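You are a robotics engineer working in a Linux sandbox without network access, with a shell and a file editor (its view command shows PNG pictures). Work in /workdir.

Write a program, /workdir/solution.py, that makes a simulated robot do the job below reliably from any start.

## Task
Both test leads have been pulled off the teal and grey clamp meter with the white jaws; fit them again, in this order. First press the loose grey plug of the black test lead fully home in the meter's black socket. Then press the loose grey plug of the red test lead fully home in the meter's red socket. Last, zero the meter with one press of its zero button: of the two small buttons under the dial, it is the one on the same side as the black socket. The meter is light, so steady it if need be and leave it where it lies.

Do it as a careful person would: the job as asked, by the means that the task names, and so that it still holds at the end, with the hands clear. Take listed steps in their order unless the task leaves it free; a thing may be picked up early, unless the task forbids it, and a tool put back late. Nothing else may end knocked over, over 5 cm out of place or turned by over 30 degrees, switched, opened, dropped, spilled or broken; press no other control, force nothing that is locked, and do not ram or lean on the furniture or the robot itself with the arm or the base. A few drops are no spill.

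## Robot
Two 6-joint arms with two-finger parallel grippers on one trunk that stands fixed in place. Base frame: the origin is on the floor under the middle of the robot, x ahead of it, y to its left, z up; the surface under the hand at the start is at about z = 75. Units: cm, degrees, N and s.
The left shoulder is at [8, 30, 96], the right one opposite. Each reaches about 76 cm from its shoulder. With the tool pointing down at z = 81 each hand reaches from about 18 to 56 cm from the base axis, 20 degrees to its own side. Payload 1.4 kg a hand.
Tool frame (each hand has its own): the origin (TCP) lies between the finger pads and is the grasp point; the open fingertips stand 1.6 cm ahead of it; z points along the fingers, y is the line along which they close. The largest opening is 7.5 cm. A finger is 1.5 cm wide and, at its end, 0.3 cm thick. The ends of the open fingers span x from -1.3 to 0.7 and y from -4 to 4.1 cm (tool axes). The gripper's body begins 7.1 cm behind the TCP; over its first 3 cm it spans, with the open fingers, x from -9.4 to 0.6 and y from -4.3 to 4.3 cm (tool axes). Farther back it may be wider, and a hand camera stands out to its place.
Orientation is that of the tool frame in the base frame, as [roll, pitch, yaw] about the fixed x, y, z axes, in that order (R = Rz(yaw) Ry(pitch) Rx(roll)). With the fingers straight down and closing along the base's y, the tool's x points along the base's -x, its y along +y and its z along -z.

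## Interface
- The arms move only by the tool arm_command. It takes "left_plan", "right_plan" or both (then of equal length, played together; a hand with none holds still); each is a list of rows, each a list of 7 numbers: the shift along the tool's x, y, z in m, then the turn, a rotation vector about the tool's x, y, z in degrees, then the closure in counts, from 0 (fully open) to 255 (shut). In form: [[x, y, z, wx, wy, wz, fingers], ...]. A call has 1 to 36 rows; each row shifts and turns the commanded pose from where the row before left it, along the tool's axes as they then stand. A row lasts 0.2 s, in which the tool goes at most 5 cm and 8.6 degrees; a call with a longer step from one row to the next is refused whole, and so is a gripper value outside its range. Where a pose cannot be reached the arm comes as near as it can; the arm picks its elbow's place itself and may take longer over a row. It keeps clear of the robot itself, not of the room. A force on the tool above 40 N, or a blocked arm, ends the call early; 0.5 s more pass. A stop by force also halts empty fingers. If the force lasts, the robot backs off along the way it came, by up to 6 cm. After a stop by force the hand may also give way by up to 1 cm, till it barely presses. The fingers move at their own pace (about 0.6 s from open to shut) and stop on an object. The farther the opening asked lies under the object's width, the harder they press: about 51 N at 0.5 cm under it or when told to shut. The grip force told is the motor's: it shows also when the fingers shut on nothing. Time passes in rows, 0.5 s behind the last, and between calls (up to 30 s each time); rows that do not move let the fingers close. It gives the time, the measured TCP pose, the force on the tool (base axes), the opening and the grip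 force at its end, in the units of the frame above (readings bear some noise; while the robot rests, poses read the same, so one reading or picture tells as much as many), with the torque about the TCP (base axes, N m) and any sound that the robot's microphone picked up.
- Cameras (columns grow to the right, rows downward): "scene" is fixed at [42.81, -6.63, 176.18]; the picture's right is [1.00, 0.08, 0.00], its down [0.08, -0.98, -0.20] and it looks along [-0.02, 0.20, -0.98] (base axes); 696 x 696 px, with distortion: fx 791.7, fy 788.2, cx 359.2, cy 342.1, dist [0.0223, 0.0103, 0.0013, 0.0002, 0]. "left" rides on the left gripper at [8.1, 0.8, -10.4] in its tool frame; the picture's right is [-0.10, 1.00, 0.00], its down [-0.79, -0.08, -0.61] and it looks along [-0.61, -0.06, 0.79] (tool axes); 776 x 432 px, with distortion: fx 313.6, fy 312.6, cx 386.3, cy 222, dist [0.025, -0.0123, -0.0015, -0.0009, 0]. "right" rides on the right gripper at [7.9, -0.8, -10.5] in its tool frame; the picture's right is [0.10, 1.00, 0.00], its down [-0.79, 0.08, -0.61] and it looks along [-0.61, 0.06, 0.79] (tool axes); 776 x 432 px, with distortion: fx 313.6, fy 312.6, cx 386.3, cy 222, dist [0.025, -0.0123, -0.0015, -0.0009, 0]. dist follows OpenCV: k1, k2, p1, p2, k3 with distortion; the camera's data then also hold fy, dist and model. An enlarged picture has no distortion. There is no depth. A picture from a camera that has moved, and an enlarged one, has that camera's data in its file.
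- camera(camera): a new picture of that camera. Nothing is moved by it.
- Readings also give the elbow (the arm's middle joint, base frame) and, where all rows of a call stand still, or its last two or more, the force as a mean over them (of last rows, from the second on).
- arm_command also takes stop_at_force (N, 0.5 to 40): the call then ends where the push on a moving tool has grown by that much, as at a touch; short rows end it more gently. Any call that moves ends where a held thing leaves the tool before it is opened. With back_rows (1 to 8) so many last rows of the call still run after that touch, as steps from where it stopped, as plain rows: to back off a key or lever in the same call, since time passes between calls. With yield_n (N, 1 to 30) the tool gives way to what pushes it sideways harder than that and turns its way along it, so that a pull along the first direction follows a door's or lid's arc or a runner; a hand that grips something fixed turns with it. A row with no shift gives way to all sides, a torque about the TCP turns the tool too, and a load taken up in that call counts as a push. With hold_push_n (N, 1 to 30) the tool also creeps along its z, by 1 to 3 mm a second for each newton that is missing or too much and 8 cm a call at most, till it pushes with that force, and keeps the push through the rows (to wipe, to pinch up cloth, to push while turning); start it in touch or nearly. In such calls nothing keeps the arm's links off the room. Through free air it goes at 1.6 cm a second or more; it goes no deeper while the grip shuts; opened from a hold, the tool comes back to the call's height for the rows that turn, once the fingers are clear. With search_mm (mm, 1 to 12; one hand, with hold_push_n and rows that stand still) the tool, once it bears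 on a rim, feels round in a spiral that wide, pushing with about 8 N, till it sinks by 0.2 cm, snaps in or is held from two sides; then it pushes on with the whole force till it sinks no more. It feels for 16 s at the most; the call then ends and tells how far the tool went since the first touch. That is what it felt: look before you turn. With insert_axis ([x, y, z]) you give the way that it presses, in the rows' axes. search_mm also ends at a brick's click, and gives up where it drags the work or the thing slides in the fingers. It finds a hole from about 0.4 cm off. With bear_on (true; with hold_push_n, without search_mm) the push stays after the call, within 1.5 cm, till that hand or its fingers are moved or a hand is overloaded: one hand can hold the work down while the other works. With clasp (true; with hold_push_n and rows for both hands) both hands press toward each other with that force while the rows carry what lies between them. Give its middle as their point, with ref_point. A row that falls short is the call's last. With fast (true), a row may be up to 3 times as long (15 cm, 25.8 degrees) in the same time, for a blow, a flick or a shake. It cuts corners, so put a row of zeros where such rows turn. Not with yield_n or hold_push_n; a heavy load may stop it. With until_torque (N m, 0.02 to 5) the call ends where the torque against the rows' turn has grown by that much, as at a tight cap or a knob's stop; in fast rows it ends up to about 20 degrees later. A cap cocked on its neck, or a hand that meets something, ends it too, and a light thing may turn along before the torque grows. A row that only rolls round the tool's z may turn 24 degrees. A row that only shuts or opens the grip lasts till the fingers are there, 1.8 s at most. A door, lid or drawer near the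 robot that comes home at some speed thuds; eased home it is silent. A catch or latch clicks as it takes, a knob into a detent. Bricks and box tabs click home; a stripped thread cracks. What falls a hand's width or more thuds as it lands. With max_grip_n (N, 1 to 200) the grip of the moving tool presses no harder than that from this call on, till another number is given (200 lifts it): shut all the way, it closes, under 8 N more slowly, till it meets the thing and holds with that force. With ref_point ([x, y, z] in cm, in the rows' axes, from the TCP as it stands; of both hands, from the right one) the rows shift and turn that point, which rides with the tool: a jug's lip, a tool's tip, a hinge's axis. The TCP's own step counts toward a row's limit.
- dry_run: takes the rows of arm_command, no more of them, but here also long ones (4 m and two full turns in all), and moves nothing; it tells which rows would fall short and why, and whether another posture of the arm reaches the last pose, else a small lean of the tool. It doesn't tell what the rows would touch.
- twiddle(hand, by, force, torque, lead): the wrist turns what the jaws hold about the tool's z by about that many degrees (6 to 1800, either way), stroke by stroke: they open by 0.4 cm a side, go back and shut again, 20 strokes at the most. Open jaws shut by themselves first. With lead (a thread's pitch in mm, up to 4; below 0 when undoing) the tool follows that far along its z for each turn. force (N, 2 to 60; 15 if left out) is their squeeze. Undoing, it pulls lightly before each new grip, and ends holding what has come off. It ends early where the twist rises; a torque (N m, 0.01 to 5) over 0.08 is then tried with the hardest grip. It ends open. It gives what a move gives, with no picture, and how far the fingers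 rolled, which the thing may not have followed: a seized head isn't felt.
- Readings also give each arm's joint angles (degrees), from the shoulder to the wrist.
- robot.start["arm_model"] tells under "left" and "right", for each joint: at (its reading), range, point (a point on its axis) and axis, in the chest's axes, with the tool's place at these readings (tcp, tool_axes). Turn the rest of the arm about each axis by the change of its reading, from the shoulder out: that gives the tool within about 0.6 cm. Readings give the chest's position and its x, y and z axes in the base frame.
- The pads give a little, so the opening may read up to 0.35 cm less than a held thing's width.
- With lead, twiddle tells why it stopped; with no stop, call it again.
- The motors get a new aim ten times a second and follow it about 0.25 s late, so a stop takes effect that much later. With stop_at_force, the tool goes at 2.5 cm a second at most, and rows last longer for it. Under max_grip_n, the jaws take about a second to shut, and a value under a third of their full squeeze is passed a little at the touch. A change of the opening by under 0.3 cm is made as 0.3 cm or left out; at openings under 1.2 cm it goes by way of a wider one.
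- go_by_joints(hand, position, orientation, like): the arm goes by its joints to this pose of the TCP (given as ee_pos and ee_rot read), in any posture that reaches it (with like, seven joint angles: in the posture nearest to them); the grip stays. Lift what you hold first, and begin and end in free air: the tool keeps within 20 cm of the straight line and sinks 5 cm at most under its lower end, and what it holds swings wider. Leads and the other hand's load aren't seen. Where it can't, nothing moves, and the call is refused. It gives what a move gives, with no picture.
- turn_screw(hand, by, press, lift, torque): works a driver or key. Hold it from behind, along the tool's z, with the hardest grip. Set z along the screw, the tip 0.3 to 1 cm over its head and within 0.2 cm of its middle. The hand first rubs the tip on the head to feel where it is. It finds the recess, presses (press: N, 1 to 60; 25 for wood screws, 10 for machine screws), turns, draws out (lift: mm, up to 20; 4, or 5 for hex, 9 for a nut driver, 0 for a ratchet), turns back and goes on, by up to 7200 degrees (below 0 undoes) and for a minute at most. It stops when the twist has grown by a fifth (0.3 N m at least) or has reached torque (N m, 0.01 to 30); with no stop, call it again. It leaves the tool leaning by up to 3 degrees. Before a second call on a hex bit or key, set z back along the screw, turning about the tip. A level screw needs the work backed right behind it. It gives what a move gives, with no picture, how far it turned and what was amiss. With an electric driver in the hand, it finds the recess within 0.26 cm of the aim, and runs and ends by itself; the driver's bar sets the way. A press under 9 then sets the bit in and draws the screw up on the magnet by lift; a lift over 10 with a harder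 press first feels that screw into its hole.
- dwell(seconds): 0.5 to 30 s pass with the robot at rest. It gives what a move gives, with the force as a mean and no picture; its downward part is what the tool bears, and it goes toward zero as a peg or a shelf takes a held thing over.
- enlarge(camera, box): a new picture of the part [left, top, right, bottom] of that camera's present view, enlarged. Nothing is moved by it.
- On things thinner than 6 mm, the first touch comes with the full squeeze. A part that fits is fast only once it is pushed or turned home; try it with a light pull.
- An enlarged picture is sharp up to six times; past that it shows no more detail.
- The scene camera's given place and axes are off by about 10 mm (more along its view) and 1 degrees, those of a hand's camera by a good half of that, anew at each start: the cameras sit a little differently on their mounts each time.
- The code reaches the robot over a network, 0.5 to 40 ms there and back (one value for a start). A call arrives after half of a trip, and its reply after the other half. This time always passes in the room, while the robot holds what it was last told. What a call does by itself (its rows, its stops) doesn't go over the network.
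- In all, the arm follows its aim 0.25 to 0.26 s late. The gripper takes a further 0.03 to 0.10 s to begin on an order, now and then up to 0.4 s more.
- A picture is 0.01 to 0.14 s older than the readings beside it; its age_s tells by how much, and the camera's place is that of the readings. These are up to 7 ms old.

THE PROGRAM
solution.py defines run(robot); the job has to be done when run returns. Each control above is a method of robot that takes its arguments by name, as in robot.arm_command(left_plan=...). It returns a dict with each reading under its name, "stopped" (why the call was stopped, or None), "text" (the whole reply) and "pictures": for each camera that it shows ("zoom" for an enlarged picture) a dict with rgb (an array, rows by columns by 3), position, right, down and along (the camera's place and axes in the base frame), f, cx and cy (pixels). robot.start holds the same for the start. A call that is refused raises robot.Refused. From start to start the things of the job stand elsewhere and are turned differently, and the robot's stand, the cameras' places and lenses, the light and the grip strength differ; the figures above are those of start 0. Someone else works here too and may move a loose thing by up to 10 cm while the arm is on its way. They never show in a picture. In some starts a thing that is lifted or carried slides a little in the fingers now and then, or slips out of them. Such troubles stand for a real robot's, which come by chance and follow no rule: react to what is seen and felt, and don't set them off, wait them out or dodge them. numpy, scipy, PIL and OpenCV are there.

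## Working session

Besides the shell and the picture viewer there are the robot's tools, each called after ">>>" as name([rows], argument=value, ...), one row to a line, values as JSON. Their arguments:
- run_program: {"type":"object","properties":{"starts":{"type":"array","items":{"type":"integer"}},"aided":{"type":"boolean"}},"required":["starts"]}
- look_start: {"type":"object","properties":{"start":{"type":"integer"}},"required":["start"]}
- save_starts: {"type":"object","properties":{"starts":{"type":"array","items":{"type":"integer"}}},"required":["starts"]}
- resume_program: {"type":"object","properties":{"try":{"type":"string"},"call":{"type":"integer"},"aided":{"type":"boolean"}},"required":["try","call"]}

Start 0 reads:
time_s: 0.0
left_ee_pos: [39.89, 30.07, 88.53]
left_ee_rot: [-179.6, 0.6, 180.0]
left_force: [0.7, 0.3, 0.4]
left_ft_torque: [0.03, 0.01, -0.02]
left_finger_gap: 7.5
left_grasp_force: 0.0
left_joint angles: [-0.3, 26.6, 0.0, 93.3, 59.5, 89.6, -0.3]
left_elbow: [19.79, 30.09, 119.61]
right_ee_pos: [39.65, -29.98, 88.45]
right_ee_rot: [-179.7, -0.1, -179.2]
right_force: [-0.4, -0.2, -0.2]
right_ft_torque: [-0.01, -0.02, -0.02]
right_finger_gap: 7.5
right_grasp_force: 0.1
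right_joint angles: [0.3, 26.7, 0.0, 93.4, 59.9, 90.3, -0.5]
right_elbow: [19.9, -29.93, 119.58]
chest position: [-0.0, 0.01, 96.0]
chest axes: [[1.0, 0.0, 0.0], [0.0, 1.0, 0.0], [0.0, 0.0, 1.0]]
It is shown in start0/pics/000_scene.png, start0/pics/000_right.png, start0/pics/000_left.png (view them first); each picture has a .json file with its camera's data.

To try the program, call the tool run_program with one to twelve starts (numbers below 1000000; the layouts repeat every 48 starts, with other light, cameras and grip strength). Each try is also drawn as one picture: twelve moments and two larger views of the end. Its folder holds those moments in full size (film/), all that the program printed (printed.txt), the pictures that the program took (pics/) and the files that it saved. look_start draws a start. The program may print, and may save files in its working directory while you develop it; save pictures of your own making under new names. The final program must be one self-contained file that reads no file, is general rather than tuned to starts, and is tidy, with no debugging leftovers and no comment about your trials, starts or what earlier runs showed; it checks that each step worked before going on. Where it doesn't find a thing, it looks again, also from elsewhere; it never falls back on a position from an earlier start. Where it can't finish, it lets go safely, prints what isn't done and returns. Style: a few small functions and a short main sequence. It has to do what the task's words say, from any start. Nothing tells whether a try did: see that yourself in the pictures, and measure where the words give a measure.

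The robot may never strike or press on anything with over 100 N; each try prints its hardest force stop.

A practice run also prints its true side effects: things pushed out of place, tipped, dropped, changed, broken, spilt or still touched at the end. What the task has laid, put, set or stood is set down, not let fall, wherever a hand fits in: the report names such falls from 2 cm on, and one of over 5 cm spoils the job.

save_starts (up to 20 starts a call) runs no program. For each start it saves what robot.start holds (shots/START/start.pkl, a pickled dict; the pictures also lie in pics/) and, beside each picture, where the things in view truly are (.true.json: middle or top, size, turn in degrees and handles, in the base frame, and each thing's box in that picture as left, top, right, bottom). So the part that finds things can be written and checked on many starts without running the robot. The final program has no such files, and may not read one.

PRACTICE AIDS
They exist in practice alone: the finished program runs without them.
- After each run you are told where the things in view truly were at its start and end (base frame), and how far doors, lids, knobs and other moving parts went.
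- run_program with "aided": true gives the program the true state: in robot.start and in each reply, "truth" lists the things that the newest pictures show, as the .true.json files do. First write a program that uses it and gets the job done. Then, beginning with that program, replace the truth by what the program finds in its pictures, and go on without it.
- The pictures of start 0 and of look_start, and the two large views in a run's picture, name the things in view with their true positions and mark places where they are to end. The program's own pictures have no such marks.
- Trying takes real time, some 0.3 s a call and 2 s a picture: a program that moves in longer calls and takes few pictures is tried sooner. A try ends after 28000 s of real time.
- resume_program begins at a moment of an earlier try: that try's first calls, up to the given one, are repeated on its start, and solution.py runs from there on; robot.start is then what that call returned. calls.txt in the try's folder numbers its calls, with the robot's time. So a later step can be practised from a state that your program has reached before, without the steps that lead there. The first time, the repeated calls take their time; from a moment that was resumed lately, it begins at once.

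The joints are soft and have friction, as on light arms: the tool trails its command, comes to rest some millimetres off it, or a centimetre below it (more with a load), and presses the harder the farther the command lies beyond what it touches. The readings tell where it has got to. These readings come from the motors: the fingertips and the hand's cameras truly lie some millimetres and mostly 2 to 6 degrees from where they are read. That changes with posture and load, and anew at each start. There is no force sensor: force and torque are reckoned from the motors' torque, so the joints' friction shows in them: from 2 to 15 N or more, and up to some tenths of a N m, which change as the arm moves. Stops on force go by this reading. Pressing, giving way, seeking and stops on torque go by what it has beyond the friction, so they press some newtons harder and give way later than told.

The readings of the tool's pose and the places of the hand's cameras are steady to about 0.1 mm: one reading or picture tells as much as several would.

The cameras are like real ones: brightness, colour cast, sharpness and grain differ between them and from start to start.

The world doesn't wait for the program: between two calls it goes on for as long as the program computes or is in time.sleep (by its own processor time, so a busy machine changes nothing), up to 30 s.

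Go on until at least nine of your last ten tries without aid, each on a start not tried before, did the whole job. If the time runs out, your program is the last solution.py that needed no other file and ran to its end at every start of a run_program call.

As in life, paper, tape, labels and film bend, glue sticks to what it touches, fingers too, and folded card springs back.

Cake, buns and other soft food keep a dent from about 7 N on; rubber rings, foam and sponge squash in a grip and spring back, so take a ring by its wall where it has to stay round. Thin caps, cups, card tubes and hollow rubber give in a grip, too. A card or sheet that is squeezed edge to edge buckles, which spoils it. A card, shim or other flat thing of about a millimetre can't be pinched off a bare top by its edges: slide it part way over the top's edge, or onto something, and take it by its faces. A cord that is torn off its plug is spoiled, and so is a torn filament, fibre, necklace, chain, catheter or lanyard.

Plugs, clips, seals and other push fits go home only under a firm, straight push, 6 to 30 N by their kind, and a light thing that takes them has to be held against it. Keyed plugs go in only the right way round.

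```bash
cd /workdir; ls -laR . | head -50; cat start0/pics/*.json; nproc; free -g; python3 -c "import cv2, scipy, numpy; print(cv2.__version__, scipy.__version__, numpy.__version__)"; pip list 2>/dev/null
```

```text
.:
total 16
drwxr-xr-x  4 agent agent 4096 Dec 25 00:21 .
drwxr-xr-x 22 root  root  4096 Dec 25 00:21 ..
drwxr-xr-x  2 agent agent 4096 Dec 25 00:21 pics
drwxr-xr-x  3 agent agent 4096 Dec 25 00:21 start0

./pics:
total 8
drwxr-xr-x 2 agent agent 4096 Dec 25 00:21 .
drwxr-xr-x 4 agent agent 4096 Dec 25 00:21 ..

./start0:
total 12
drwxr-xr-x 3 agent agent 4096 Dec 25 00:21 .
drwxr-xr-x 4 agent agent 4096 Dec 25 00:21 ..
drwxr-xr-x 2 agent agent 4096 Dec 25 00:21 pics

./start0/pics:
total 1764
drwxr-xr-x 2 agent agent   4096 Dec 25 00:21 .
drwxr-xr-x 3 agent agent   4096 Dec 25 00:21 ..
-rw-r--r-- 1 agent agent    273 Jan  1  1970 000_left.json
-rw-r--r-- 1 agent agent 462952 Jan  1  1970 000_left.png
-rw-r--r-- 1 agent agent    274 Jan  1  1970 000_right.json
-rw-r--r-- 1 agent agent 507555 Jan  1  1970 000_right.png
-rw-r--r-- 1 agent agent    271 Jan  1  1970 000_scene.json
-rw-r--r-- 1 agent agent 807571 Jan  1  1970 000_scene.png
{"position": [31.7, 30.96, 98.77], "right": [0.0959, 0.9953, -0.0069], "down": [0.7796, -0.0708, 0.6223], "along": [0.619, -0.065, -0.7827], "f": 313.6, "cx": 386.3, "cy": 222.0, "fy": 312.6, "dist": [0.025, -0.0123, -0.0015, -0.0009, 0], "model": "radial", "age_s": 0.101}{"position": [31.84, -30.8, 98.93], "right": [-0.1132, 0.9935, -0.0076], "down": [0.7853, 0.0941, 0.612], "along": [0.6088, 0.0633, -0.7908], "f": 313.6, "cx": 386.3, "cy": 222.0, "fy": 312.6, "dist": [0.025, -0.0123, -0.0015, -0.0009, 0], "model": "radial", "age_s": 0.092}{"position": [42.81, -6.63, 176.18], "right": [0.9965, 0.0836, 0.0], "down": [0.0819, -0.9757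, -0.2031], "along": [-0.017, 0.2023, -0.9792], "f": 791.7, "cx": 359.2, "cy": 342.1, "fy": 788.2, "dist": [0.0223, 0.0103, 0.0013, 0.0002, 0], "model": "radial", "age_s": 0.096}2
               total        used        free      shared  buff/cache   available
Mem:               3           0           3           0           0           3
Swap:              0           0           0
4.12.0 1.16.1 2.3.5
```

View /workdir/start0/pics/000_scene.png

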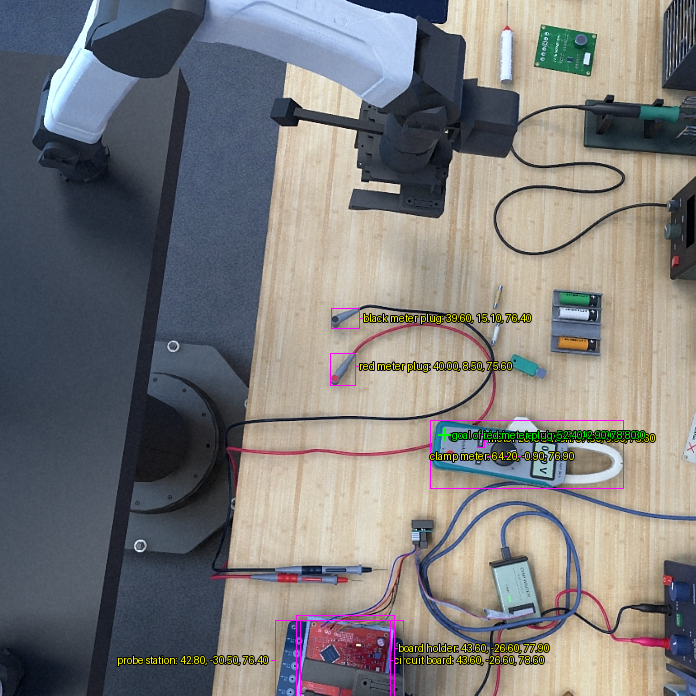

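View /workdir/start0/pics/000_right.png

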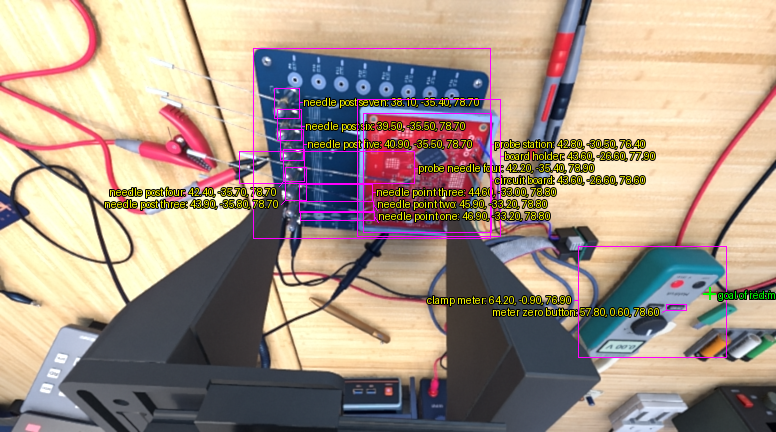

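View /workdir/start0/pics/000_left.png

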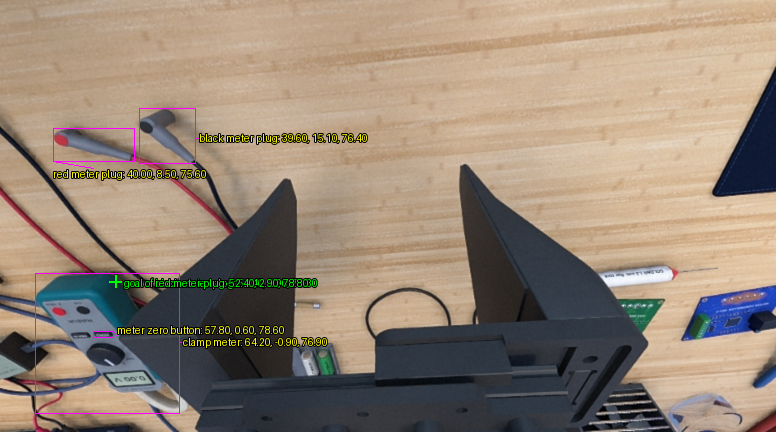

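>>> save_starts(starts=[0,1,2,3,4,5,6,7,8,9,10,11,12,13,14,15,16,17,18,19])

```text
shots/0: start.pkl, pics/000_scene.true.json, pics/000_right.true.json, pics/000_left.true.json
shots/1: start.pkl, pics/000_scene.true.json, pics/000_right.true.json, pics/000_left.true.json
shots/2: start.pkl, pics/000_scene.true.json, pics/000_right.true.json, pics/000_left.true.json
shots/3: start.pkl, pics/000_scene.true.json, pics/000_right.true.json, pics/000_left.true.json
shots/4: start.pkl, pics/000_scene.true.json, pics/000_right.true.json, pics/000_left.true.json
shots/5: start.pkl, pics/000_scene.true.json, pics/000_right.true.json, pics/000_left.true.json
shots/6: start.pkl, pics/000_scene.true.json, pics/000_right.true.json, pics/000_left.true.json
shots/7: start.pkl, pics/000_scene.true.json, pics/000_right.true.json, pics/000_left.true.json
shots/8: start.pkl, pics/000_scene.true.json, pics/000_right.true.json, pics/000_left.true.json
shots/9: start.pkl, pics/000_scene.true.json, pics/000_right.true.json, pics/000_left.true.json
shots/10: start.pkl, pics/000_scene.true.json, pics/000_right.true.json, pics/000_left.true.json
shots/11: start.pkl, pics/000_scene.true.json, pics/000_right.true.json, pics/000_left.true.json
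shots/12: start.pkl, pics/000_scene.true.json, pics/000_right.true.json, pics/000_left.true.json
shots/13: start.pkl, pics/000_scene.true.json, pics/000_right.true.json, pics/000_left.true.json
shots/14: start.pkl, pics/000_scene.true.json, pics/000_right.true.json, pics/000_left.true.json
shots/15: start.pkl, pics/000_scene.true.json, pics/000_right.true.json, pics/000_left.true.json
shots/16: start.pkl, pics/000_scene.true.json, pics/000_right.true.json, pics/000_left.true.json
shots/17: start.pkl, pics/000_scene.true.json, pics/000_right.true.json, pics/000_left.true.json
shots/18: start.pkl, pics/000_scene.true.json, pics/000_right.true.json, pics/000_left.true.json
shots/19: start.pkl, pics/000_scene.true.json, pics/000_right.true.json, pics/000_left.true.json
```

```bash
cd /workdir; ls -la shots/0 shots/0/pics; cat shots/0/pics/000_scene.true.json; echo; cat shots/0/pics/000_left.true.json; python3 -c "
import pickle
d=pickle.load(open('shots/0/start.pkl','rb'))
for k,v in d.items():
    if k=='pictures':
        for c,p in v.items(): print(c,{a:(b if a!='rgb' else b.shape) for a,b in p.items()})
    else: print(k,repr(v))
"
```

```text
shots/0:
total 3404
drwxr-xr-x  3 agent agent    4096 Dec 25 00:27 .
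drwxr-xr-x 22 agent agent    4096 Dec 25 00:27 ..
drwxr-xr-x  2 agent agent    4096 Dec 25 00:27 pics
-rw-r--r--  1 agent agent 3469568 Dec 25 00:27 start.pkl

shots/0/pics:
total 1824
drwxr-xr-x 2 agent agent   4096 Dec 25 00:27 .
drwxr-xr-x 3 agent agent   4096 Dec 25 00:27 ..
-rw-r--r-- 1 agent agent    273 Jan  1  1970 000_left.json
-rw-r--r-- 1 agent agent 482498 Jan  1  1970 000_left.png
-rw-r--r-- 1 agent agent   2873 Jan  1  1970 000_left.true.json
-rw-r--r-- 1 agent agent    274 Jan  1  1970 000_right.json
-rw-r--r-- 1 agent agent 515088 Jan  1  1970 000_right.png
-rw-r--r-- 1 agent agent   3163 Jan  1  1970 000_right.true.json
-rw-r--r-- 1 agent agent    271 Jan  1  1970 000_scene.json
-rw-r--r-- 1 agent agent 832346 Jan  1  1970 000_scene.png
-rw-r--r-- 1 agent agent   2963 Jan  1  1970 000_scene.true.json
{"time_s": 0.0, "things": [{"name": "black meter plug", "centre": [39.6, 15.1, 76.4], "size": [3.6, 2.2, 2.9], "yaw": 6.0, "tilt": 1, "foot_top_z": [74.9, 77.9], "box": [331, 308, 359, 328]}, {"name": "clamp meter", "centre": [64.2, -0.9, 76.9], "size": [6.0, 24.1, 3.1], "yaw": -93.0, "tilt": 2, "foot_top_z": [75.2, 78.7], "box": [430, 420, 623, 488]}, {"name": "red meter plug", "centre": [40.0, 8.5, 75.6], "size": [4.3, 2.8, 1.6], "yaw": 89.0, "tilt": 8, "foot_top_z": [74.5, 76.7], "box": [330, 353, 355, 385]}, {"name": "meter zero button", "centre": [57.8, 0.6, 78.6], "handles": [[57.8, 0.6, 78.7]], "moves": "slides", "axis": [-0.01, -0.03, -1.0], "now": -0.0, "shut_open": [0.0, 0.1], "box": [477, 434, 484, 447]}, {"name": "needle post six", "centre": [39.5, -35.5, 78.7], "handles": [[39.5, -35.5, 80.0]], "moves": "turns", "axis": [0.0, 0.0, 1.0], "pivot": [39.5, -35.5, 77.2], "now": 0.0, "shut_open": [0.0, 25.0]}, {"name": "needle post seven", "centre": [38.1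, -35.4, 78.7], "handles": [[38.1, -35.4, 80.0]], "moves": "turns", "axis": [0.0, 0.0, 1.0], "pivot": [38.1, -35.4, 77.2], "now": 0.0, "shut_open": [0.0, 25.0]}, {"name": "probe needle four", "centre": [42.2, -35.4, 78.9], "handles": [[41.5, -38.5, 79.1]], "moves": "slides", "axis": [-0.14, -0.99, -0.01], "now": 0.0, "shut_open": [0.0, 1.2]}, {"name": "needle point three", "centre": [44.6, -33.0, 78.8], "moves": "turns", "axis": [-0.96, 0.27, 0.0], "pivot": [43.9, -35.8, 78.8], "now": 0.2, "shut_open": [0.0, -6.0]}, {"name": "needle post five", "centre": [40.9, -35.5, 78.7], "handles": [[40.9, -35.5, 80.0]], "moves": "turns", "axis": [0.0, 0.0, 1.0], "pivot": [40.9, -35.5, 77.2], "now": 0.0, "shut_open": [0.0, 25.0]}, {"name": "circuit board", "centre": [43.6, -26.6, 78.6], "size": [9.4, 8.0, 1.0], "yaw": 177.0, "tilt": 0, "foot_top_z": [78.1, 79.2], "box": [300, 620, 390, 700]}, {"name": "needle post four", "centre": [42.4, -35.7, 78.7], "handles": [[42.4, -35.7, 80.0]], "moves": "turns", "axis": [0.0, 0.0, 1.0], "pivot": [42.4, -35.7, 77.2], "now": 0.0, "shut_open": [0.0, 25.0]}, {"name": "probe station", "centre": [42.8, -30.5, 76.4], "size": [13.9, 14.7, 2.8], "yaw": 176.0, "tilt": 0, "foot_top_z": [75.0, 77.8], "box": [275, 620, 403, 702]}, {"name": "board holder", "centre": [43.6, -26.6, 77.9], "size": [10.4, 9.0, 1.4], "yaw": 177.0, "tilt": 0, "foot_top_z": [77.2, 78.6], "box": [296, 615, 394, 698]}, {"name": "needle point two", "centre": [45.9, -33.2, 78.8], "moves": "turns", "axis": [-0.99, 0.17, 0.0], "pivot": [45.4, -36.0, 78.8], "now": 0.2, "shut_open": [0.0, -6.0]}, {"name": "needle post three", "centre": [43.9, -35.8, 78.7], "handles": [[43.9, -35.8, 80.0]], "moves": "turns", "axis": [0.0, 0.0, 1.0], "pivot": [43.9, -35.8, 77.2], "now": 0.0, "shut_open": [0.0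, 25.0]}, {"name": "needle point one", "centre": [46.9, -33.2, 78.8], "moves": "turns", "axis": [-1.0, 0.04, 0.0], "pivot": [46.8, -36.2, 78.8], "now": 0.2, "shut_open": [0.0, -6.0]}]}
{"time_s": 0.0, "things": [{"name": "black meter plug", "centre": [39.6, 15.1, 76.4], "size": [3.6, 2.2, 2.9], "yaw": 6.0, "tilt": 1, "foot_top_z": [74.9, 77.9], "box": [139, 108, 195, 163]}, {"name": "clamp meter", "centre": [64.2, -0.9, 76.9], "size": [6.0, 24.1, 3.1], "yaw": -93.0, "tilt": 2, "foot_top_z": [75.2, 78.7], "box": [35, 273, 179, 413]}, {"name": "red meter plug", "centre": [40.0, 8.5, 75.6], "size": [4.3, 2.8, 1.6], "yaw": 89.0, "tilt": 8, "foot_top_z": [74.5, 76.7], "box": [53, 128, 134, 161]}, {"name": "meter zero button", "centre": [57.8, 0.6, 78.6], "handles": [[57.8, 0.6, 78.7]], "moves": "slides", "axis": [-0.01, -0.03, -1.0], "now": -0.0, "shut_open": [0.0, 0.1], "box": [93, 331, 113, 337]}, {"name": "needle post six", "centre": [39.5, -35.5, 78.7], "handles": [[39.5, -35.5, 80.0]], "moves": "turns", "axis": [0.0, 0.0, 1.0], "pivot": [39.5, -35.5, 77.2], "now": 0.0, "shut_open": [0.0, 25.0]}, {"name": "needle post seven", "centre": [38.1, -35.4, 78.7], "handles": [[38.1, -35.4, 80.0]], "moves": "turns", "axis": [0.0, 0.0, 1.0], "pivot": [38.1, -35.4, 77.2], "now": 0.0, "shut_open": [0.0, 25.0]}, {"name": "probe needle four", "centre": [42.2, -35.4, 78.9], "handles": [[41.5, -38.5, 79.1]], "moves": "slides", "axis": [-0.14, -0.99, -0.01], "now": 0.0, "shut_open": [0.0, 1.2]}, {"name": "needle point three", "centre": [44.6, -33.0, 78.8], "moves": "turns", "axis": [-0.96, 0.27, 0.0], "pivot": [43.9, -35.8, 78.8], "now": 0.2, "shut_open": [0.0, -6.0]}, {"name": "needle post five", "centre": [40.9, -35.5, 78.7], "handles": [[40.9, -35.5, 80.0]], "moves": "turns", "axis": [0.0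, 0.0, 1.0], "pivot": [40.9, -35.5, 77.2], "now": 0.0, "shut_open": [0.0, 25.0]}, {"name": "circuit board", "centre": [43.6, -26.6, 78.6], "size": [9.4, 8.0, 1.0], "yaw": 177.0, "tilt": 0, "foot_top_z": [78.1, 79.2]}, {"name": "needle post four", "centre": [42.4, -35.7, 78.7], "handles": [[42.4, -35.7, 80.0]], "moves": "turns", "axis": [0.0, 0.0, 1.0], "pivot": [42.4, -35.7, 77.2], "now": 0.0, "shut_open": [0.0, 25.0]}, {"name": "probe station", "centre": [42.8, -30.5, 76.4], "size": [13.9, 14.7, 2.8], "yaw": 176.0, "tilt": 0, "foot_top_z": [75.0, 77.8]}, {"name": "board holder", "centre": [43.6, -26.6, 77.9], "size": [10.4, 9.0, 1.4], "yaw": 177.0, "tilt": 0, "foot_top_z": [77.2, 78.6]}, {"name": "needle point two", "centre": [45.9, -33.2, 78.8], "moves": "turns", "axis": [-0.99, 0.17, 0.0], "pivot": [45.4, -36.0, 78.8], "now": 0.2, "shut_open": [0.0, -6.0]}, {"name": "needle post three", "centre": [43.9, -35.8, 78.7], "handles": [[43.9, -35.8, 80.0]], "moves": "turns", "axis": [0.0, 0.0, 1.0], "pivot": [43.9, -35.8, 77.2], "now": 0.0, "shut_open": [0.0, 25.0]}, {"name": "needle point one", "centre": [46.9, -33.2, 78.8], "moves": "turns", "axis": [-1.0, 0.04, 0.0], "pivot": [46.8, -36.2, 78.8], "now": 0.2, "shut_open": [0.0, -6.0]}]}stopped None
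text 'time_s: 0.0\nleft_ee_pos: [39.89, 30.07, 88.53]\nleft_ee_rot: [-179.6, 0.6, 180.0]\nleft_force: [0.7, 0.3, 0.4]\nleft_ft_torque: [0.03, 0.01, -0.02]\nleft_finger_gap: 7.5\nleft_grasp_force: 0.0\nleft_joint angles: [-0.3, 26.6, 0.0, 93.3, 59.5, 89.6, -0.3]\nleft_elbow: [19.79, 30.09, 119.61]\nright_ee_pos: [39.65, -29.98, 88.45]\nright_ee_rot: [-179.7, -0.1, -179.2]\nright_force: [-0.4, -0.2, -0.2]\nright_ft_torque: [-0.01, -0.02, -0.02]\nright_finger_gap: 7.5\nright_grasp_force: 0.1\nright_joint angles: [0.3, 26.7, 0.0, 93.4, 59.9, 90.3, -0.5]\nright_elbow: [19.9, -29.93, 119.58]\nchest position: [-0.0, 0.01, 96.0]\nchest axes: [[1.0, 0.0, 0.0], [0.0, 1.0, 0.0], [0.0, 0.0, 1.0]]'
time_s 0.0
left_ee_pos [39.89, 30.07, 88.53]
left_ee_rot [-179.6, 0.6, 180.0]
left_force [0.7, 0.3, 0.4]
left_ft_torque [0.03, 0.01, -0.02]
left_finger_gap 7.5
left_grasp_force 0.0
left_joint angles [-0.3, 26.6, 0.0, 93.3, 59.5, 89.6, -0.3]
left_elbow [19.79, 30.09, 119.61]
right_ee_pos [39.65, -29.98, 88.45]
right_ee_rot [-179.7, -0.1, -179.2]
right_force [-0.4, -0.2, -0.2]
right_ft_torque [-0.01, -0.02, -0.02]
right_finger_gap 7.5
right_grasp_force 0.1
right_joint angles [0.3, 26.7, 0.0, 93.4, 59.9, 90.3, -0.5]
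right_elbow [19.9, -29.93, 119.58]
chest position [-0.0, 0.01, 96.0]
chest axes [[1.0, 0.0, 0.0], [0.0, 1.0, 0.0], [0.0, 0.0, 1.0]]
scene {'position': array([ 42.81,  -6.63, 176.18]), 'right': array([0.9965, 0.0836, 0.    ]), 'down': array([ 0.0819, -0.9757, -0.2031]), 'along': array([-0.017 ,  0.2023, -0.9792]), 'f': 791.7, 'cx': 359.2, 'cy': 342.1, 'fy': 788.2, 'dist': array([0.0223, 0.0103, 0.0013, 0.0002, 0.    ]), 'model': 'radial', 'age_s': 0.096, 'rgb': (696, 696, 3)}
right {'position': array([ 31.84, -30.8 ,  98.93]), 'right': array([-0.1132,  0.9935, -0.0076]), 'down': array([0.7853, 0.0941, 0.612 ]), 'along': array([ 0.6088,  0.0633, -0.7908]), 'f': 313.6, 'cx': 386.3, 'cy': 222.0, 'fy': 312.6, 'dist': array([ 0.025 , -0.0123, -0.0015, -0.0009,  0.    ]), 'model': 'radial', 'age_s': 0.092, 'rgb': (432, 776, 3)}
left {'position': array([31.7 , 30.96, 98.77]), 'right': array([ 0.0959,  0.9953, -0.0069]), 'down': array([ 0.7796, -0.0708,  0.6223]), 'along': array([ 0.619 , -0.065 , -0.7827]), 'f': 313.6, 'cx': 386.3, 'cy': 222.0, 'fy': 312.6, 'dist': array([ 0.025 , -0.0123, -0.0015, -0.0009,  0.    ]), 'model': 'radial', 'age_s': 0.101, 'rgb': (432, 776, 3)}
arm_model {'left': {'at': [-0.27, 26.56, 0.0, 93.34, 59.5, 89.6, -0.27], 'range': [[-148.0, 173.0], [-88.0, 118.0], [0.0, 0.0], [2.0, 175.0], [-88.0, 88.0], [2.0, 178.0], [-118.0, 118.0]], 'point': [[6.0, 30.0, -4.09], [8.0, 30.01, 0.0], [8.0, 30.01, 0.0], [19.8, 30.06, 23.61], [44.03, 30.18, 16.6], [48.06, 30.2, 9.25], [44.15, 30.16, 5.67]], 'axis': [[0.0, 0.0, -1.0], [-0.0047, 1.0, 0.0], [0.0, 0.0, 0.0], [-0.0047, 1.0, 0.0], [-0.0047, 1.0, 0.0], [0.9999, 0.0047, 0.0106], [-0.0106, 0.007, 0.9999]], 'slides': [False, False, False, False, False, False, False], 'tcp': [39.89, 30.06, -7.47], 'tool_axes': [[-0.9999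, -0.0001, -0.0106], [0.0, 1.0, -0.007], [0.0106, -0.007, -0.9999]]}, 'right': {'at': [0.28, 26.74, 0.0, 93.37, 59.94, 90.35, -0.55], 'range': [[-148.0, 173.0], [-88.0, 118.0], [0.0, 0.0], [2.0, 175.0], [-88.0, 88.0], [2.0, 178.0], [-118.0, 118.0]], 'point': [[6.0, -30.0, -4.09], [8.0, -29.99, 0.0], [8.0, -29.99, 0.0], [19.88, -29.93, 23.58], [44.08, -29.81, 16.47], [48.03, -29.79, 9.07], [44.07, -29.84, 5.54]], 'axis': [[0.0, 0.0, 1.0], [-0.0049, 1.0, 0.0], [0.0, 0.0, 0.0], [-0.0049, 1.0, 0.0], [-0.0049, 1.0, 0.0], [-1.0, -0.0049, 0.0009], [-0.0009, -0.0061, -1.0]], 'slides': [False, False, False, False, False, False, False], 'tcp': [39.66, -29.98, -7.55], 'tool_axes': [[-0.9999, -0.0144, 0.001], [-0.0144, 0.9999, -0.0061], [-0.0009, -0.0061, -1.0]]}}
```

>>> save_starts(starts=[20,21,22,23,24,25,26,27,28,29,30,31,32,33,34,35,36,37,38,39])

```text
shots/20: start.pkl, pics/000_scene.true.json, pics/000_right.true.json, pics/000_left.true.json
shots/21: start.pkl, pics/000_scene.true.json, pics/000_right.true.json, pics/000_left.true.json
shots/22: start.pkl, pics/000_scene.true.json, pics/000_right.true.json, pics/000_left.true.json
shots/23: start.pkl, pics/000_scene.true.json, pics/000_right.true.json, pics/000_left.true.json
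shots/24: start.pkl, pics/000_scene.true.json, pics/000_right.true.json, pics/000_left.true.json
shots/25: start.pkl, pics/000_scene.true.json, pics/000_right.true.json, pics/000_left.true.json
shots/26: start.pkl, pics/000_scene.true.json, pics/000_right.true.json, pics/000_left.true.json
shots/27: start.pkl, pics/000_scene.true.json, pics/000_right.true.json, pics/000_left.true.json
shots/28: start.pkl, pics/000_scene.true.json, pics/000_right.true.json, pics/000_left.true.json
shots/29: start.pkl, pics/000_scene.true.json, pics/000_right.true.json, pics/000_left.true.json
shots/30: start.pkl, pics/000_scene.true.json, pics/000_right.true.json, pics/000_left.true.json
shots/31: start.pkl, pics/000_scene.true.json, pics/000_right.true.json, pics/000_left.true.json
shots/32: start.pkl, pics/000_scene.true.json, pics/000_right.true.json, pics/000_left.true.json
shots/33: start.pkl, pics/000_scene.true.json, pics/000_right.true.json, pics/000_left.true.json
shots/34: start.pkl, pics/000_scene.true.json, pics/000_right.true.json, pics/000_left.true.json
shots/35: start.pkl, pics/000_scene.true.json, pics/000_right.true.json, pics/000_left.true.json
shots/36: start.pkl, pics/000_scene.true.json, pics/000_right.true.json, pics/000_left.true.json
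shots/37: start.pkl, pics/000_scene.true.json, pics/000_right.true.json, pics/000_left.true.json
shots/38: start.pkl, pics/000_scene.true.json, pics/000_right.true.json, pics/000_left.true.json
shots/39: start.pkl, pics/000_scene.true.json, pics/000_right.true.json, pics/000_left.true.json
```

>>> save_starts(starts=[40,41,42,43,44,45,46,47])

```text
shots/40: start.pkl, pics/000_scene.true.json, pics/000_right.true.json, pics/000_left.true.json
shots/41: start.pkl, pics/000_scene.true.json, pics/000_right.true.json, pics/000_left.true.json
shots/42: start.pkl, pics/000_scene.true.json, pics/000_right.true.json, pics/000_left.true.json
shots/43: start.pkl, pics/000_scene.true.json, pics/000_right.true.json, pics/000_left.true.json
shots/44: start.pkl, pics/000_scene.true.json, pics/000_right.true.json, pics/000_left.true.json
shots/45: start.pkl, pics/000_scene.true.json, pics/000_right.true.json, pics/000_left.true.json
shots/46: start.pkl, pics/000_scene.true.json, pics/000_right.true.json, pics/000_left.true.json
shots/47: start.pkl, pics/000_scene.true.json, pics/000_right.true.json, pics/000_left.true.json
```

```bash
cd /workdir; mkdir -p dev viz; cat > dev/tab.py <<'E'
import json,pickle
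for s in range(48):
    t=json.load(open(f'shots/{s}/pics/000_scene.true.json'))['things']
    d=pickle.load(open(f'shots/{s}/start.pkl','rb'))
    o={x['name']:x for x in t}
    def f(n):
        x=o.get(n)
        if not x: return 'none'
        return f"{x['centre']} y{x.get('yaw')} t{x.get('tilt')} s{x.get('size')}"
    print(s,'B',f('black meter plug'),'R',f('red meter plug'),'M',o['clamp meter']['centre'],o['clamp meter']['yaw'],o['clamp meter']['tilt'],'Z',o['meter zero button']['centre'])
E
python3 dev/tab.py
python3 - <<'E'
import cv2,numpy as np
for k in range(4):
    ims=[cv2.resize(cv2.imread(f'/workdir/shots/{s}/pics/000_scene.png'),(464,464),interpolation=cv2.INTER_AREA) for s in range(k*12,k*12+12)]
    for i,im in enumerate(ims): cv2.putText(im,str(k*12+i),(5,25),0,0.9,(0,255,255),2)
    cv2.imwrite(f'/workdir/viz/all{k}.png',np.vstack([np.hstack(ims[i*4:i*4+4]) for i in range(3)]))
E
```

```text
0 B [39.6, 15.1, 76.4] y6.0 t1 s[3.6, 2.2, 2.9] R [40.0, 8.5, 75.6] y89.0 t8 s[4.3, 2.8, 1.6] M [64.2, -0.9, 76.9] -93.0 2 Z [57.8, 0.6, 78.6]
1 B [33.5, 15.9, 75.8] y-154.0 t56 s[3.6, 2.2, 2.9] R [42.0, -6.5, 75.7] y-112.0 t5 s[4.3, 2.8, 1.6] M [49.9, 15.8, 76.5] 17.0 0 Z [50.7, 9.3, 78.1]
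2 B [39.1, -2.8, 76.0] y10.0 t22 s[3.6, 2.2, 2.9] R [29.9, -10.5, 75.8] y-127.0 t0 s[4.3, 2.8, 1.6] M [55.7, -4.1, 76.7] -120.0 2 Z [50.7, 0.1, 78.4]
3 B [34.3, 19.6, 75.9] y-141.0 t34 s[3.6, 2.2, 2.9] R [35.2, -4.0, 75.6] y13.0 t32 s[4.3, 2.8, 1.6] M [61.1, -5.0, 76.7] -102.0 2 Z [55.0, -2.6, 78.4]
4 B [34.4, 10.6, 76.4] y-157.0 t4 s[3.6, 2.2, 2.9] R [31.0, -2.1, 75.6] y41.0 t14 s[4.3, 2.8, 1.6] M [57.5, 0.9, 76.5] -96.0 0 Z [51.2, 2.6, 78.1]
5 B [51.2, 16.4, 76.4] y159.0 t5 s[3.6, 2.2, 2.9] R [32.7, -2.7, 75.7] y-162.0 t6 s[4.3, 2.8, 1.6] M [70.1, 0.7, 76.8] -65.0 3 Z [63.8, -0.9, 78.5]
6 B [30.1, 21.7, 76.4] y-76.0 t1 s[3.6, 2.2, 2.9] R [28.3, 1.5, 75.8] y-118.0 t1 s[4.3, 2.8, 1.6] M [56.9, 0.2, 76.6] -105.0 1 Z [50.9, 2.9, 78.4]
7 B [38.4, -0.1, 76.4] y-151.0 t4 s[3.6, 2.2, 2.9] R [29.9, -8.3, 75.5] y96.0 t85 s[4.3, 2.8, 1.6] M [52.0, -8.5, 78.7] -172.0 10 Z [52.1, -1.7, 79.1]
8 B [39.7, -10.0, 76.4] y-50.0 t0 s[3.6, 2.2, 2.9] R [31.6, -12.1, 75.8] y-51.0 t7 s[4.3, 2.8, 1.6] M [56.4, -10.2, 76.5] -114.0 0 Z [51.0, -6.5, 78.1]
9 B [49.1, -2.0, 76.3] y113.0 t9 s[3.6, 2.2, 2.9] R [37.8, -8.7, 75.7] y-126.0 t7 s[4.3, 2.8, 1.6] M [71.3, -4.8, 76.5] -77.0 0 Z [64.8, -5.2, 78.1]
10 B [43.4, 20.8, 76.3] y123.0 t6 s[3.6, 2.2, 2.9] R [38.3, 4.4, 75.6] y109.0 t11 s[4.3, 2.8, 1.6] M [54.5, 1.4, 76.5] 90.0 0 Z [60.9, 0.3, 78.1]
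11 B [48.3, 21.1, 76.4] y5.0 t1 s[3.6, 2.2, 2.9] R [40.6, -1.1, 75.8] y169.0 t1 s[4.3, 2.8, 1.6] M [67.3, -7.1, 76.8] -86.0 5 Z [60.8, -6.3, 78.3]
12 B [30.9, 14.9, 75.8] y151.0 t41 s[3.6, 2.2, 2.9] R [40.3, -9.4, 75.7] y-149.0 t1 s[4.3, 2.8, 1.6] M [50.8, 8.7, 76.5] -10.0 0 Z [48.5, 2.6, 78.1]
13 B [36.6, 13.2, 76.3] y-11.0 t7 s[3.6, 2.2, 2.9] R [37.3, 2.3, 75.5] y37.0 t10 s[4.3, 2.8, 1.6] M [52.1, 18.0, 76.7] -1.0 2 Z [50.9, 11.6, 78.5]
14 B [43.4, 7.2, 76.4] y19.0 t1 s[3.6, 2.2, 2.9] R [26.9, -17.3, 75.8] y-13.0 t1 s[4.3, 2.8, 1.6] M [32.5, -6.5, 76.5] 97.0 0 Z [39.0, -6.9, 78.1]
15 B [43.5, 16.4, 76.4] y-140.0 t1 s[3.6, 2.2, 2.9] R [47.4, 2.3, 75.8] y-2.0 t1 s[4.3, 2.8, 1.6] M [71.6, -6.6, 76.8] -91.0 5 Z [65.1, -5.3, 78.3]
16 B [27.8, 15.4, 74.2] y33.0 t90 s[3.6, 2.2, 2.9] R [34.3, -15.9, 75.8] y-136.0 t0 s[4.3, 2.8, 1.6] M [43.9, 8.5, 76.5] 92.0 0 Z [50.3, 7.5, 78.1]
17 B [30.6, -7.8, 76.4] y-19.0 t4 s[3.6, 2.2, 2.9] R [40.6, -12.1, 75.6] y60.0 t8 s[4.3, 2.8, 1.6] M [59.0, -9.5, 76.7] -108.0 1 Z [53.3, -6.5, 78.4]
18 B [29.8, 5.2, 75.6] y136.0 t45 s[3.6, 2.2, 2.9] R [37.7, -13.1, 75.8] y-136.0 t1 s[4.3, 2.8, 1.6] M [45.1, 17.4, 76.5] 78.0 0 Z [51.2, 15.0, 78.1]
19 B [29.7, 5.1, 75.6] y-158.0 t48 s[3.6, 2.2, 2.9] R [41.7, -10.9, 75.6] y80.0 t28 s[4.3, 2.8, 1.6] M [60.0, 0.4, 76.5] -91.0 0 Z [53.6, 1.6, 78.1]
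20 B [42.1, 2.8, 75.9] y59.0 t29 s[3.6, 2.2, 2.9] R [46.5, -5.4, 75.6] y-18.0 t8 s[4.3, 2.8, 1.6] M [70.5, -11.0, 76.5] -110.0 0 Z [64.9, -7.7, 78.1]
21 B [44.4, 7.2, 75.9] y46.0 t36 s[3.6, 2.2, 2.9] R [45.7, -12.7, 75.6] y-20.0 t12 s[4.3, 2.8, 1.6] M [53.4, 18.5, 76.5] -1.0 0 Z [52.2, 12.1, 78.1]
22 B [28.8, 22.1, 76.3] y158.0 t7 s[3.6, 2.2, 2.9] R [43.6, -4.6, 75.6] y76.0 t9 s[4.3, 2.8, 1.6] M [43.0, 15.6, 76.7] -21.0 2 Z [39.6, 10.0, 78.5]
23 B [40.1, -0.7, 76.2] y-162.0 t12 s[3.6, 2.2, 2.9] R [43.8, -7.5, 75.7] y145.0 t5 s[4.3, 2.8, 1.6] M [38.7, 8.6, 76.5] 76.0 0 Z [44.7, 6.0, 78.1]
24 B [25.5, 3.4, 76.4] y9.0 t0 s[3.6, 2.2, 2.9] R [37.0, -14.7, 75.7] y39.0 t5 s[4.3, 2.8, 1.6] M [47.1, 24.6, 76.5] 7.0 0 Z [46.9, 18.0, 78.1]
25 B [45.2, 1.8, 76.2] y26.0 t79 s[3.6, 2.2, 2.9] R [39.4, -14.9, 75.7] y23.0 t3 s[4.3, 2.8, 1.6] M [54.6, -4.0, 76.5] -90.0 0 Z [48.2, -2.9, 78.1]
26 B [29.6, 11.4, 76.3] y127.0 t6 s[3.6, 2.2, 2.9] R [47.3, 3.0, 75.5] y72.0 t10 s[4.3, 2.8, 1.6] M [48.5, 24.9, 76.5] 4.0 0 Z [47.8, 18.4, 78.1]
27 B [39.8, 6.1, 76.3] y60.0 t6 s[3.6, 2.2, 2.9] R [30.9, 2.7, 75.6] y-170.0 t19 s[4.3, 2.8, 1.6] M [42.3, 22.7, 76.8] 61.0 3 Z [47.5, 18.6, 78.4]
28 B [25.5, -10.1, 75.7] y155.0 t40 s[3.6, 2.2, 2.9] R [34.7, -17.2, 75.6] y83.0 t6 s[4.3, 2.8, 1.6] M [32.5, -0.5, 76.9] 92.0 0 Z [39.0, -1.3, 78.5]
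29 B [45.1, -4.3, 76.3] y93.0 t9 s[3.6, 2.2, 2.9] R [39.6, -3.5, 75.7] y-89.0 t2 s[4.3, 2.8, 1.6] M [72.8, -6.7, 76.9] -82.0 6 Z [66.2, -6.4, 78.3]
30 B [40.2, 5.8, 76.4] y-174.0 t3 s[3.6, 2.2, 2.9] R [39.8, 0.2, 75.7] y18.0 t3 s[4.3, 2.8, 1.6] M [48.6, 15.3, 76.5] 81.0 0 Z [54.8, 13.2, 78.1]
31 B [25.4, 3.0, 76.4] y76.0 t0 s[3.6, 2.2, 2.9] R [27.3, -7.2, 75.7] y-107.0 t5 s[4.3, 2.8, 1.6] M [45.7, 24.1, 76.5] 1.0 0 Z [44.6, 17.6, 78.1]
32 B [39.8, 15.5, 76.4] y100.0 t4 s[3.6, 2.2, 2.9] R [32.0, -7.7, 75.8] y-171.0 t1 s[4.3, 2.8, 1.6] M [55.5, -9.7, 76.5] -82.0 0 Z [48.9, -9.5, 78.1]
33 B [35.3, 23.5, 75.8] y125.0 t38 s[3.6, 2.2, 2.9] R [45.7, -7.9, 75.7] y-155.0 t3 s[4.3, 2.8, 1.6] M [49.7, 11.6, 76.5] 0.0 0 Z [48.6, 5.1, 78.1]
34 B [49.5, 6.5, 76.3] y-157.0 t10 s[3.6, 2.2, 2.9] R [48.4, -6.5, 75.6] y171.0 t11 s[4.3, 2.8, 1.6] M [71.9, -1.4, 76.8] -95.0 5 Z [65.5, 0.4, 78.3]
35 B [34.3, 15.6, 76.4] y40.0 t4 s[3.6, 2.2, 2.9] R [43.4, -12.8, 75.7] y-34.0 t3 s[4.3, 2.8, 1.6] M [56.8, -3.3, 76.5] -85.0 0 Z [50.3, -2.7, 78.1]
36 B [43.5, -5.8, 76.1] y-28.0 t32 s[3.6, 2.2, 2.9] R [31.4, -7.8, 75.6] y173.0 t9 s[4.3, 2.8, 1.6] M [51.5, 5.3, 76.5] 1.0 0 Z [50.4, -1.2, 78.1]
37 B [28.0, 7.7, 76.4] y33.0 t1 s[3.6, 2.2, 2.9] R [37.4, -10.9, 75.7] y9.0 t4 s[4.3, 2.8, 1.6] M [54.5, -5.4, 76.5] -94.0 0 Z [48.1, -3.9, 78.1]
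38 B [36.2, 9.8, 76.3] y-128.0 t10 s[3.6, 2.2, 2.9] R [27.3, -13.9, 74.0] y-157.0 t76 s[4.3, 2.8, 1.6] M [39.3, -5.9, 76.5] 97.0 0 Z [45.9, -6.2, 78.1]
39 B [31.5, 5.1, 76.4] y-30.0 t3 s[3.6, 2.2, 2.9] R [31.2, -10.6, 75.7] y45.0 t5 s[4.3, 2.8, 1.6] M [45.6, 10.0, 76.5] 38.0 0 Z [48.7, 4.3, 78.1]
40 B [33.1, 12.3, 76.4] y-27.0 t1 s[3.6, 2.2, 2.9] R [42.6, -8.5, 75.6] y126.0 t10 s[4.3, 2.8, 1.6] M [62.5, 0.0, 76.6] -65.0 1 Z [56.2, -1.7, 78.4]
41 B [49.8, 5.1, 76.4] y-157.0 t3 s[3.6, 2.2, 2.9] R [35.2, -13.0, 75.7] y152.0 t7 s[4.3, 2.8, 1.6] M [47.4, -4.4, 76.5] 88.0 0 Z [53.8, -5.7, 78.1]
42 B [35.1, 8.2, 76.4] y116.0 t7 s[3.6, 2.2, 2.9] R [31.8, -8.8, 75.5] y123.0 t82 s[4.3, 2.8, 1.6] M [53.6, 5.0, 76.5] 1.0 0 Z [52.7, -1.4, 78.1]
43 B [37.9, 14.3, 76.4] y115.0 t1 s[3.6, 2.2, 2.9] R [37.9, -13.0, 75.5] y11.0 t11 s[4.3, 2.8, 1.6] M [58.3, -10.4, 76.5] -78.0 0 Z [51.8, -10.6, 78.1]
44 B [41.5, 6.8, 76.4] y-70.0 t0 s[3.6, 2.2, 2.9] R [45.7, -8.1, 75.7] y-114.0 t3 s[4.3, 2.8, 1.6] M [56.9, 2.4, 76.7] -2.0 2 Z [55.6, -3.9, 78.5]
45 B [35.3, -8.4, 76.4] y-15.0 t2 s[3.6, 2.2, 2.9] R [48.4, -19.2, 75.7] y-58.0 t3 s[4.3, 2.8, 1.6] M [55.5, 2.3, 76.6] 3.0 1 Z [54.7, -4.2, 78.4]
46 B [43.7, -0.3, 76.3] y125.0 t7 s[3.6, 2.2, 2.9] R [35.3, -5.7, 75.7] y-33.0 t8 s[4.3, 2.8, 1.6] M [55.0, 16.2, 76.5] 8.0 0 Z [54.9, 9.6, 78.1]
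47 B [38.7, -4.9, 76.4] y-138.0 t6 s[3.6, 2.2, 2.9] R [31.6, -1.3, 75.6] y-152.0 t17 s[4.3, 2.8, 1.6] M [68.4, -6.9, 76.8] -87.0 6 Z [61.8, -6.0, 78.3]
```

View /workdir/viz/all0.png

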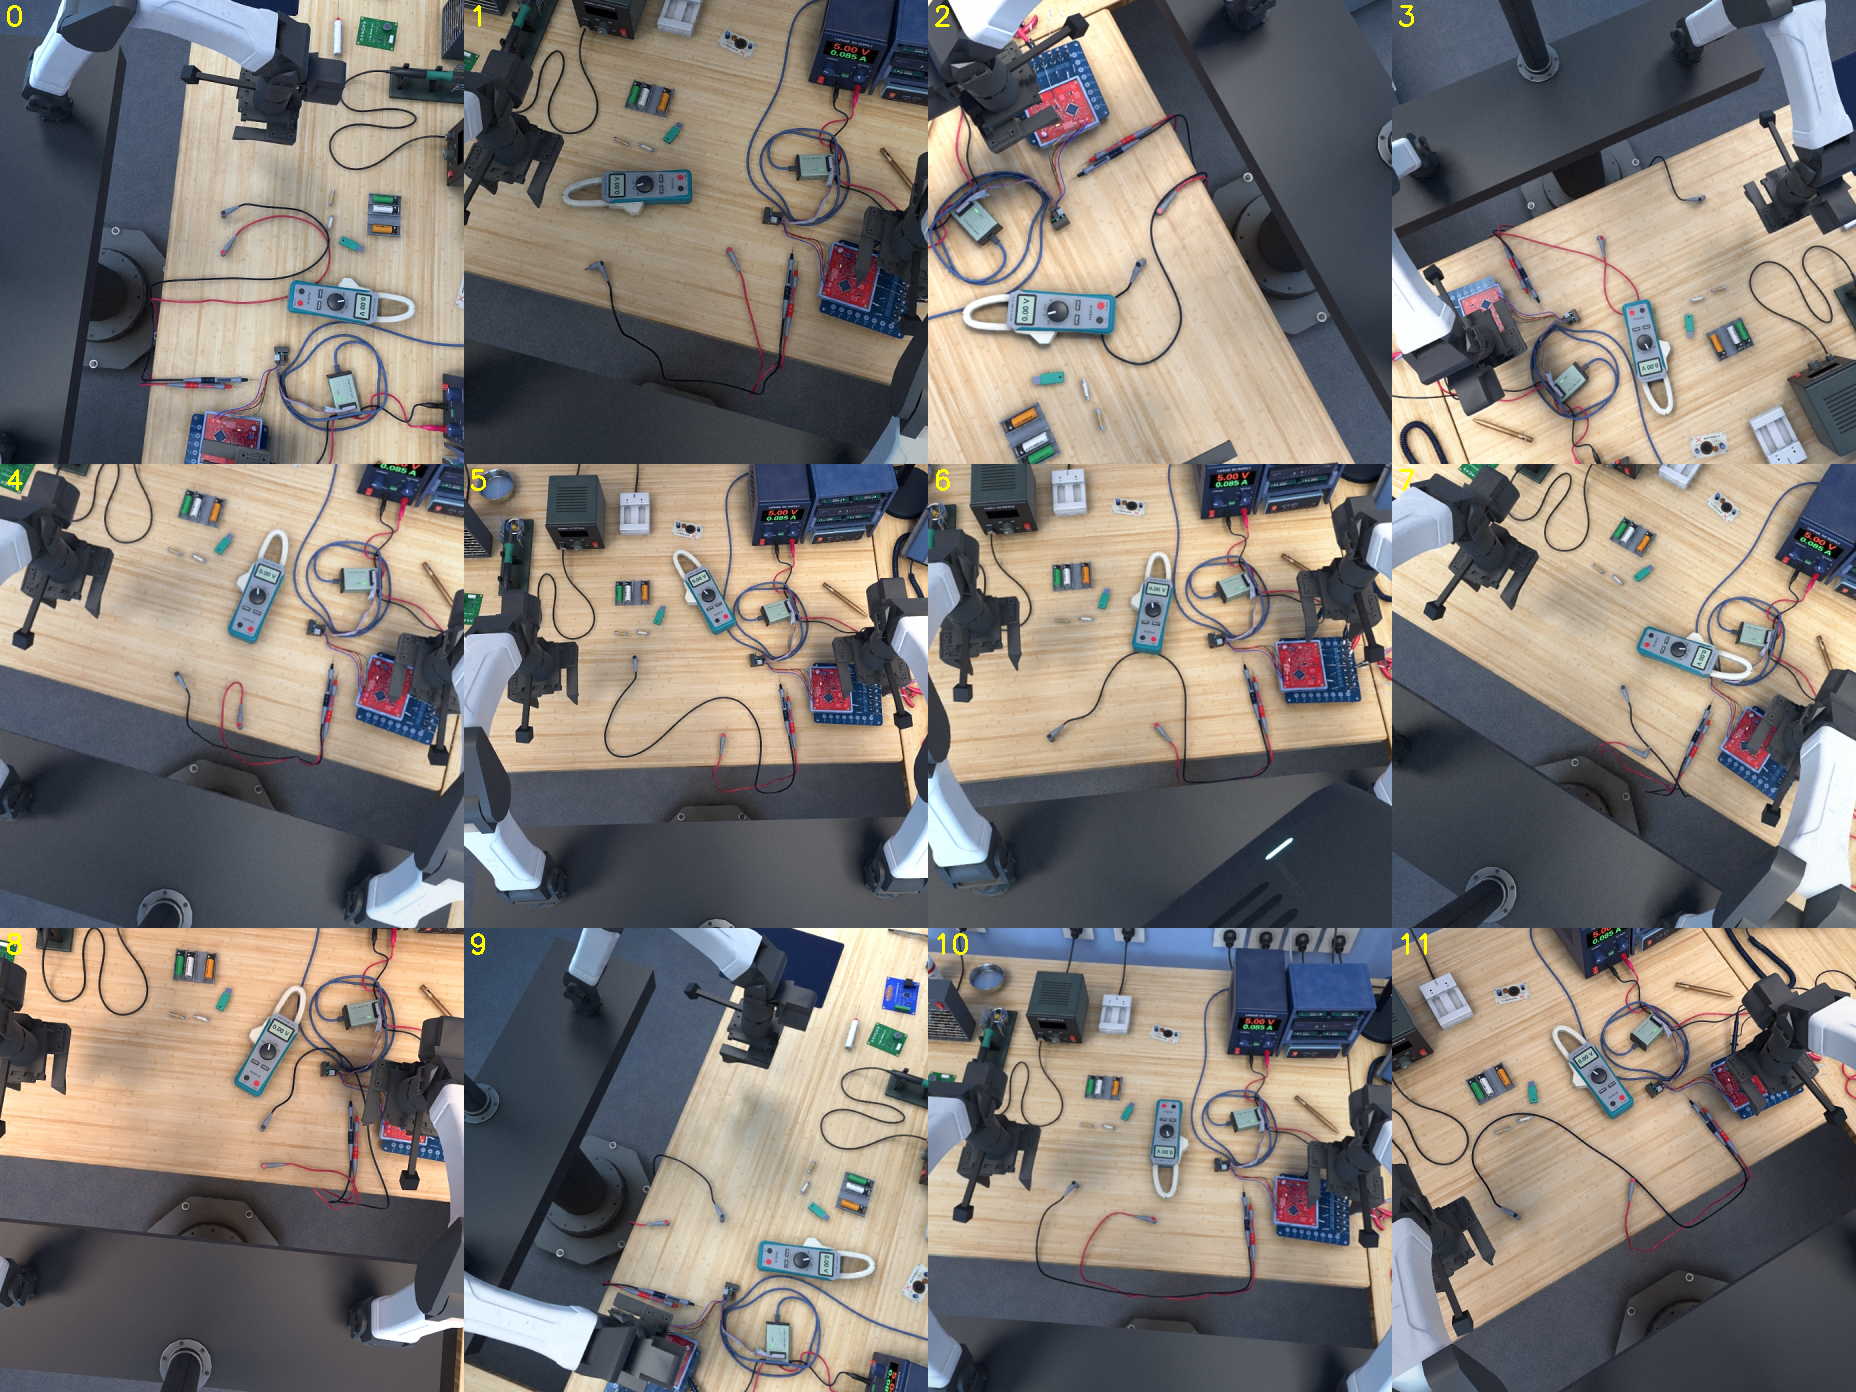

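```bash
cd /workdir; python3 - <<'E'
import cv2,numpy as np,json
for name,tag in (('black meter plug','b'),('red meter plug','r')):
    tiles=[]
    for s in range(48):
        best=None
        for c in ('left','right','scene'):
            t=json.load(open(f'shots/{s}/pics/000_{c}.true.json'))['things']
            for x in t:
                if x['name']==name and 'box' in x:
                    b=x['box']
                    im=cv2.imread(f'shots/{s}/pics/000_{c}.png')
                    if b[0]<0 or b[1]<0 or b[2]>im.shape[1] or b[3]>im.shape[0]: continue
                    a=(b[2]-b[0])*(b[3]-b[1])
                    if best is None or a>best[0]: best=(a,b,im,x,c)
        if best is None:
            tiles.append(np.zeros((220,220,3),np.uint8)); continue
        a,b,im,x,c=best
        cx,cy=(b[0]+b[2])/2,(b[1]+b[3])/2; r=max(b[2]-b[0],b[3]-b[1])*0.75
        M=np.array([[110/r,0,110-cx*110/r],[0,110/r,110-cy*110/r]])
        t=cv2.warpAffine(im,M,(220,220),flags=cv2.INTER_CUBIC)
        cv2.putText(t,f"{s} t{x['tilt']} {c[0]}",(3,16),0,0.55,(255,0,0),2)
        tiles.append(t)
    cv2.imwrite(f'viz/plugs_{tag}.png',np.vstack([np.hstack(tiles[i*8:i*8+8]) for i in range(6)]))
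E
```

```text
(no output)
```

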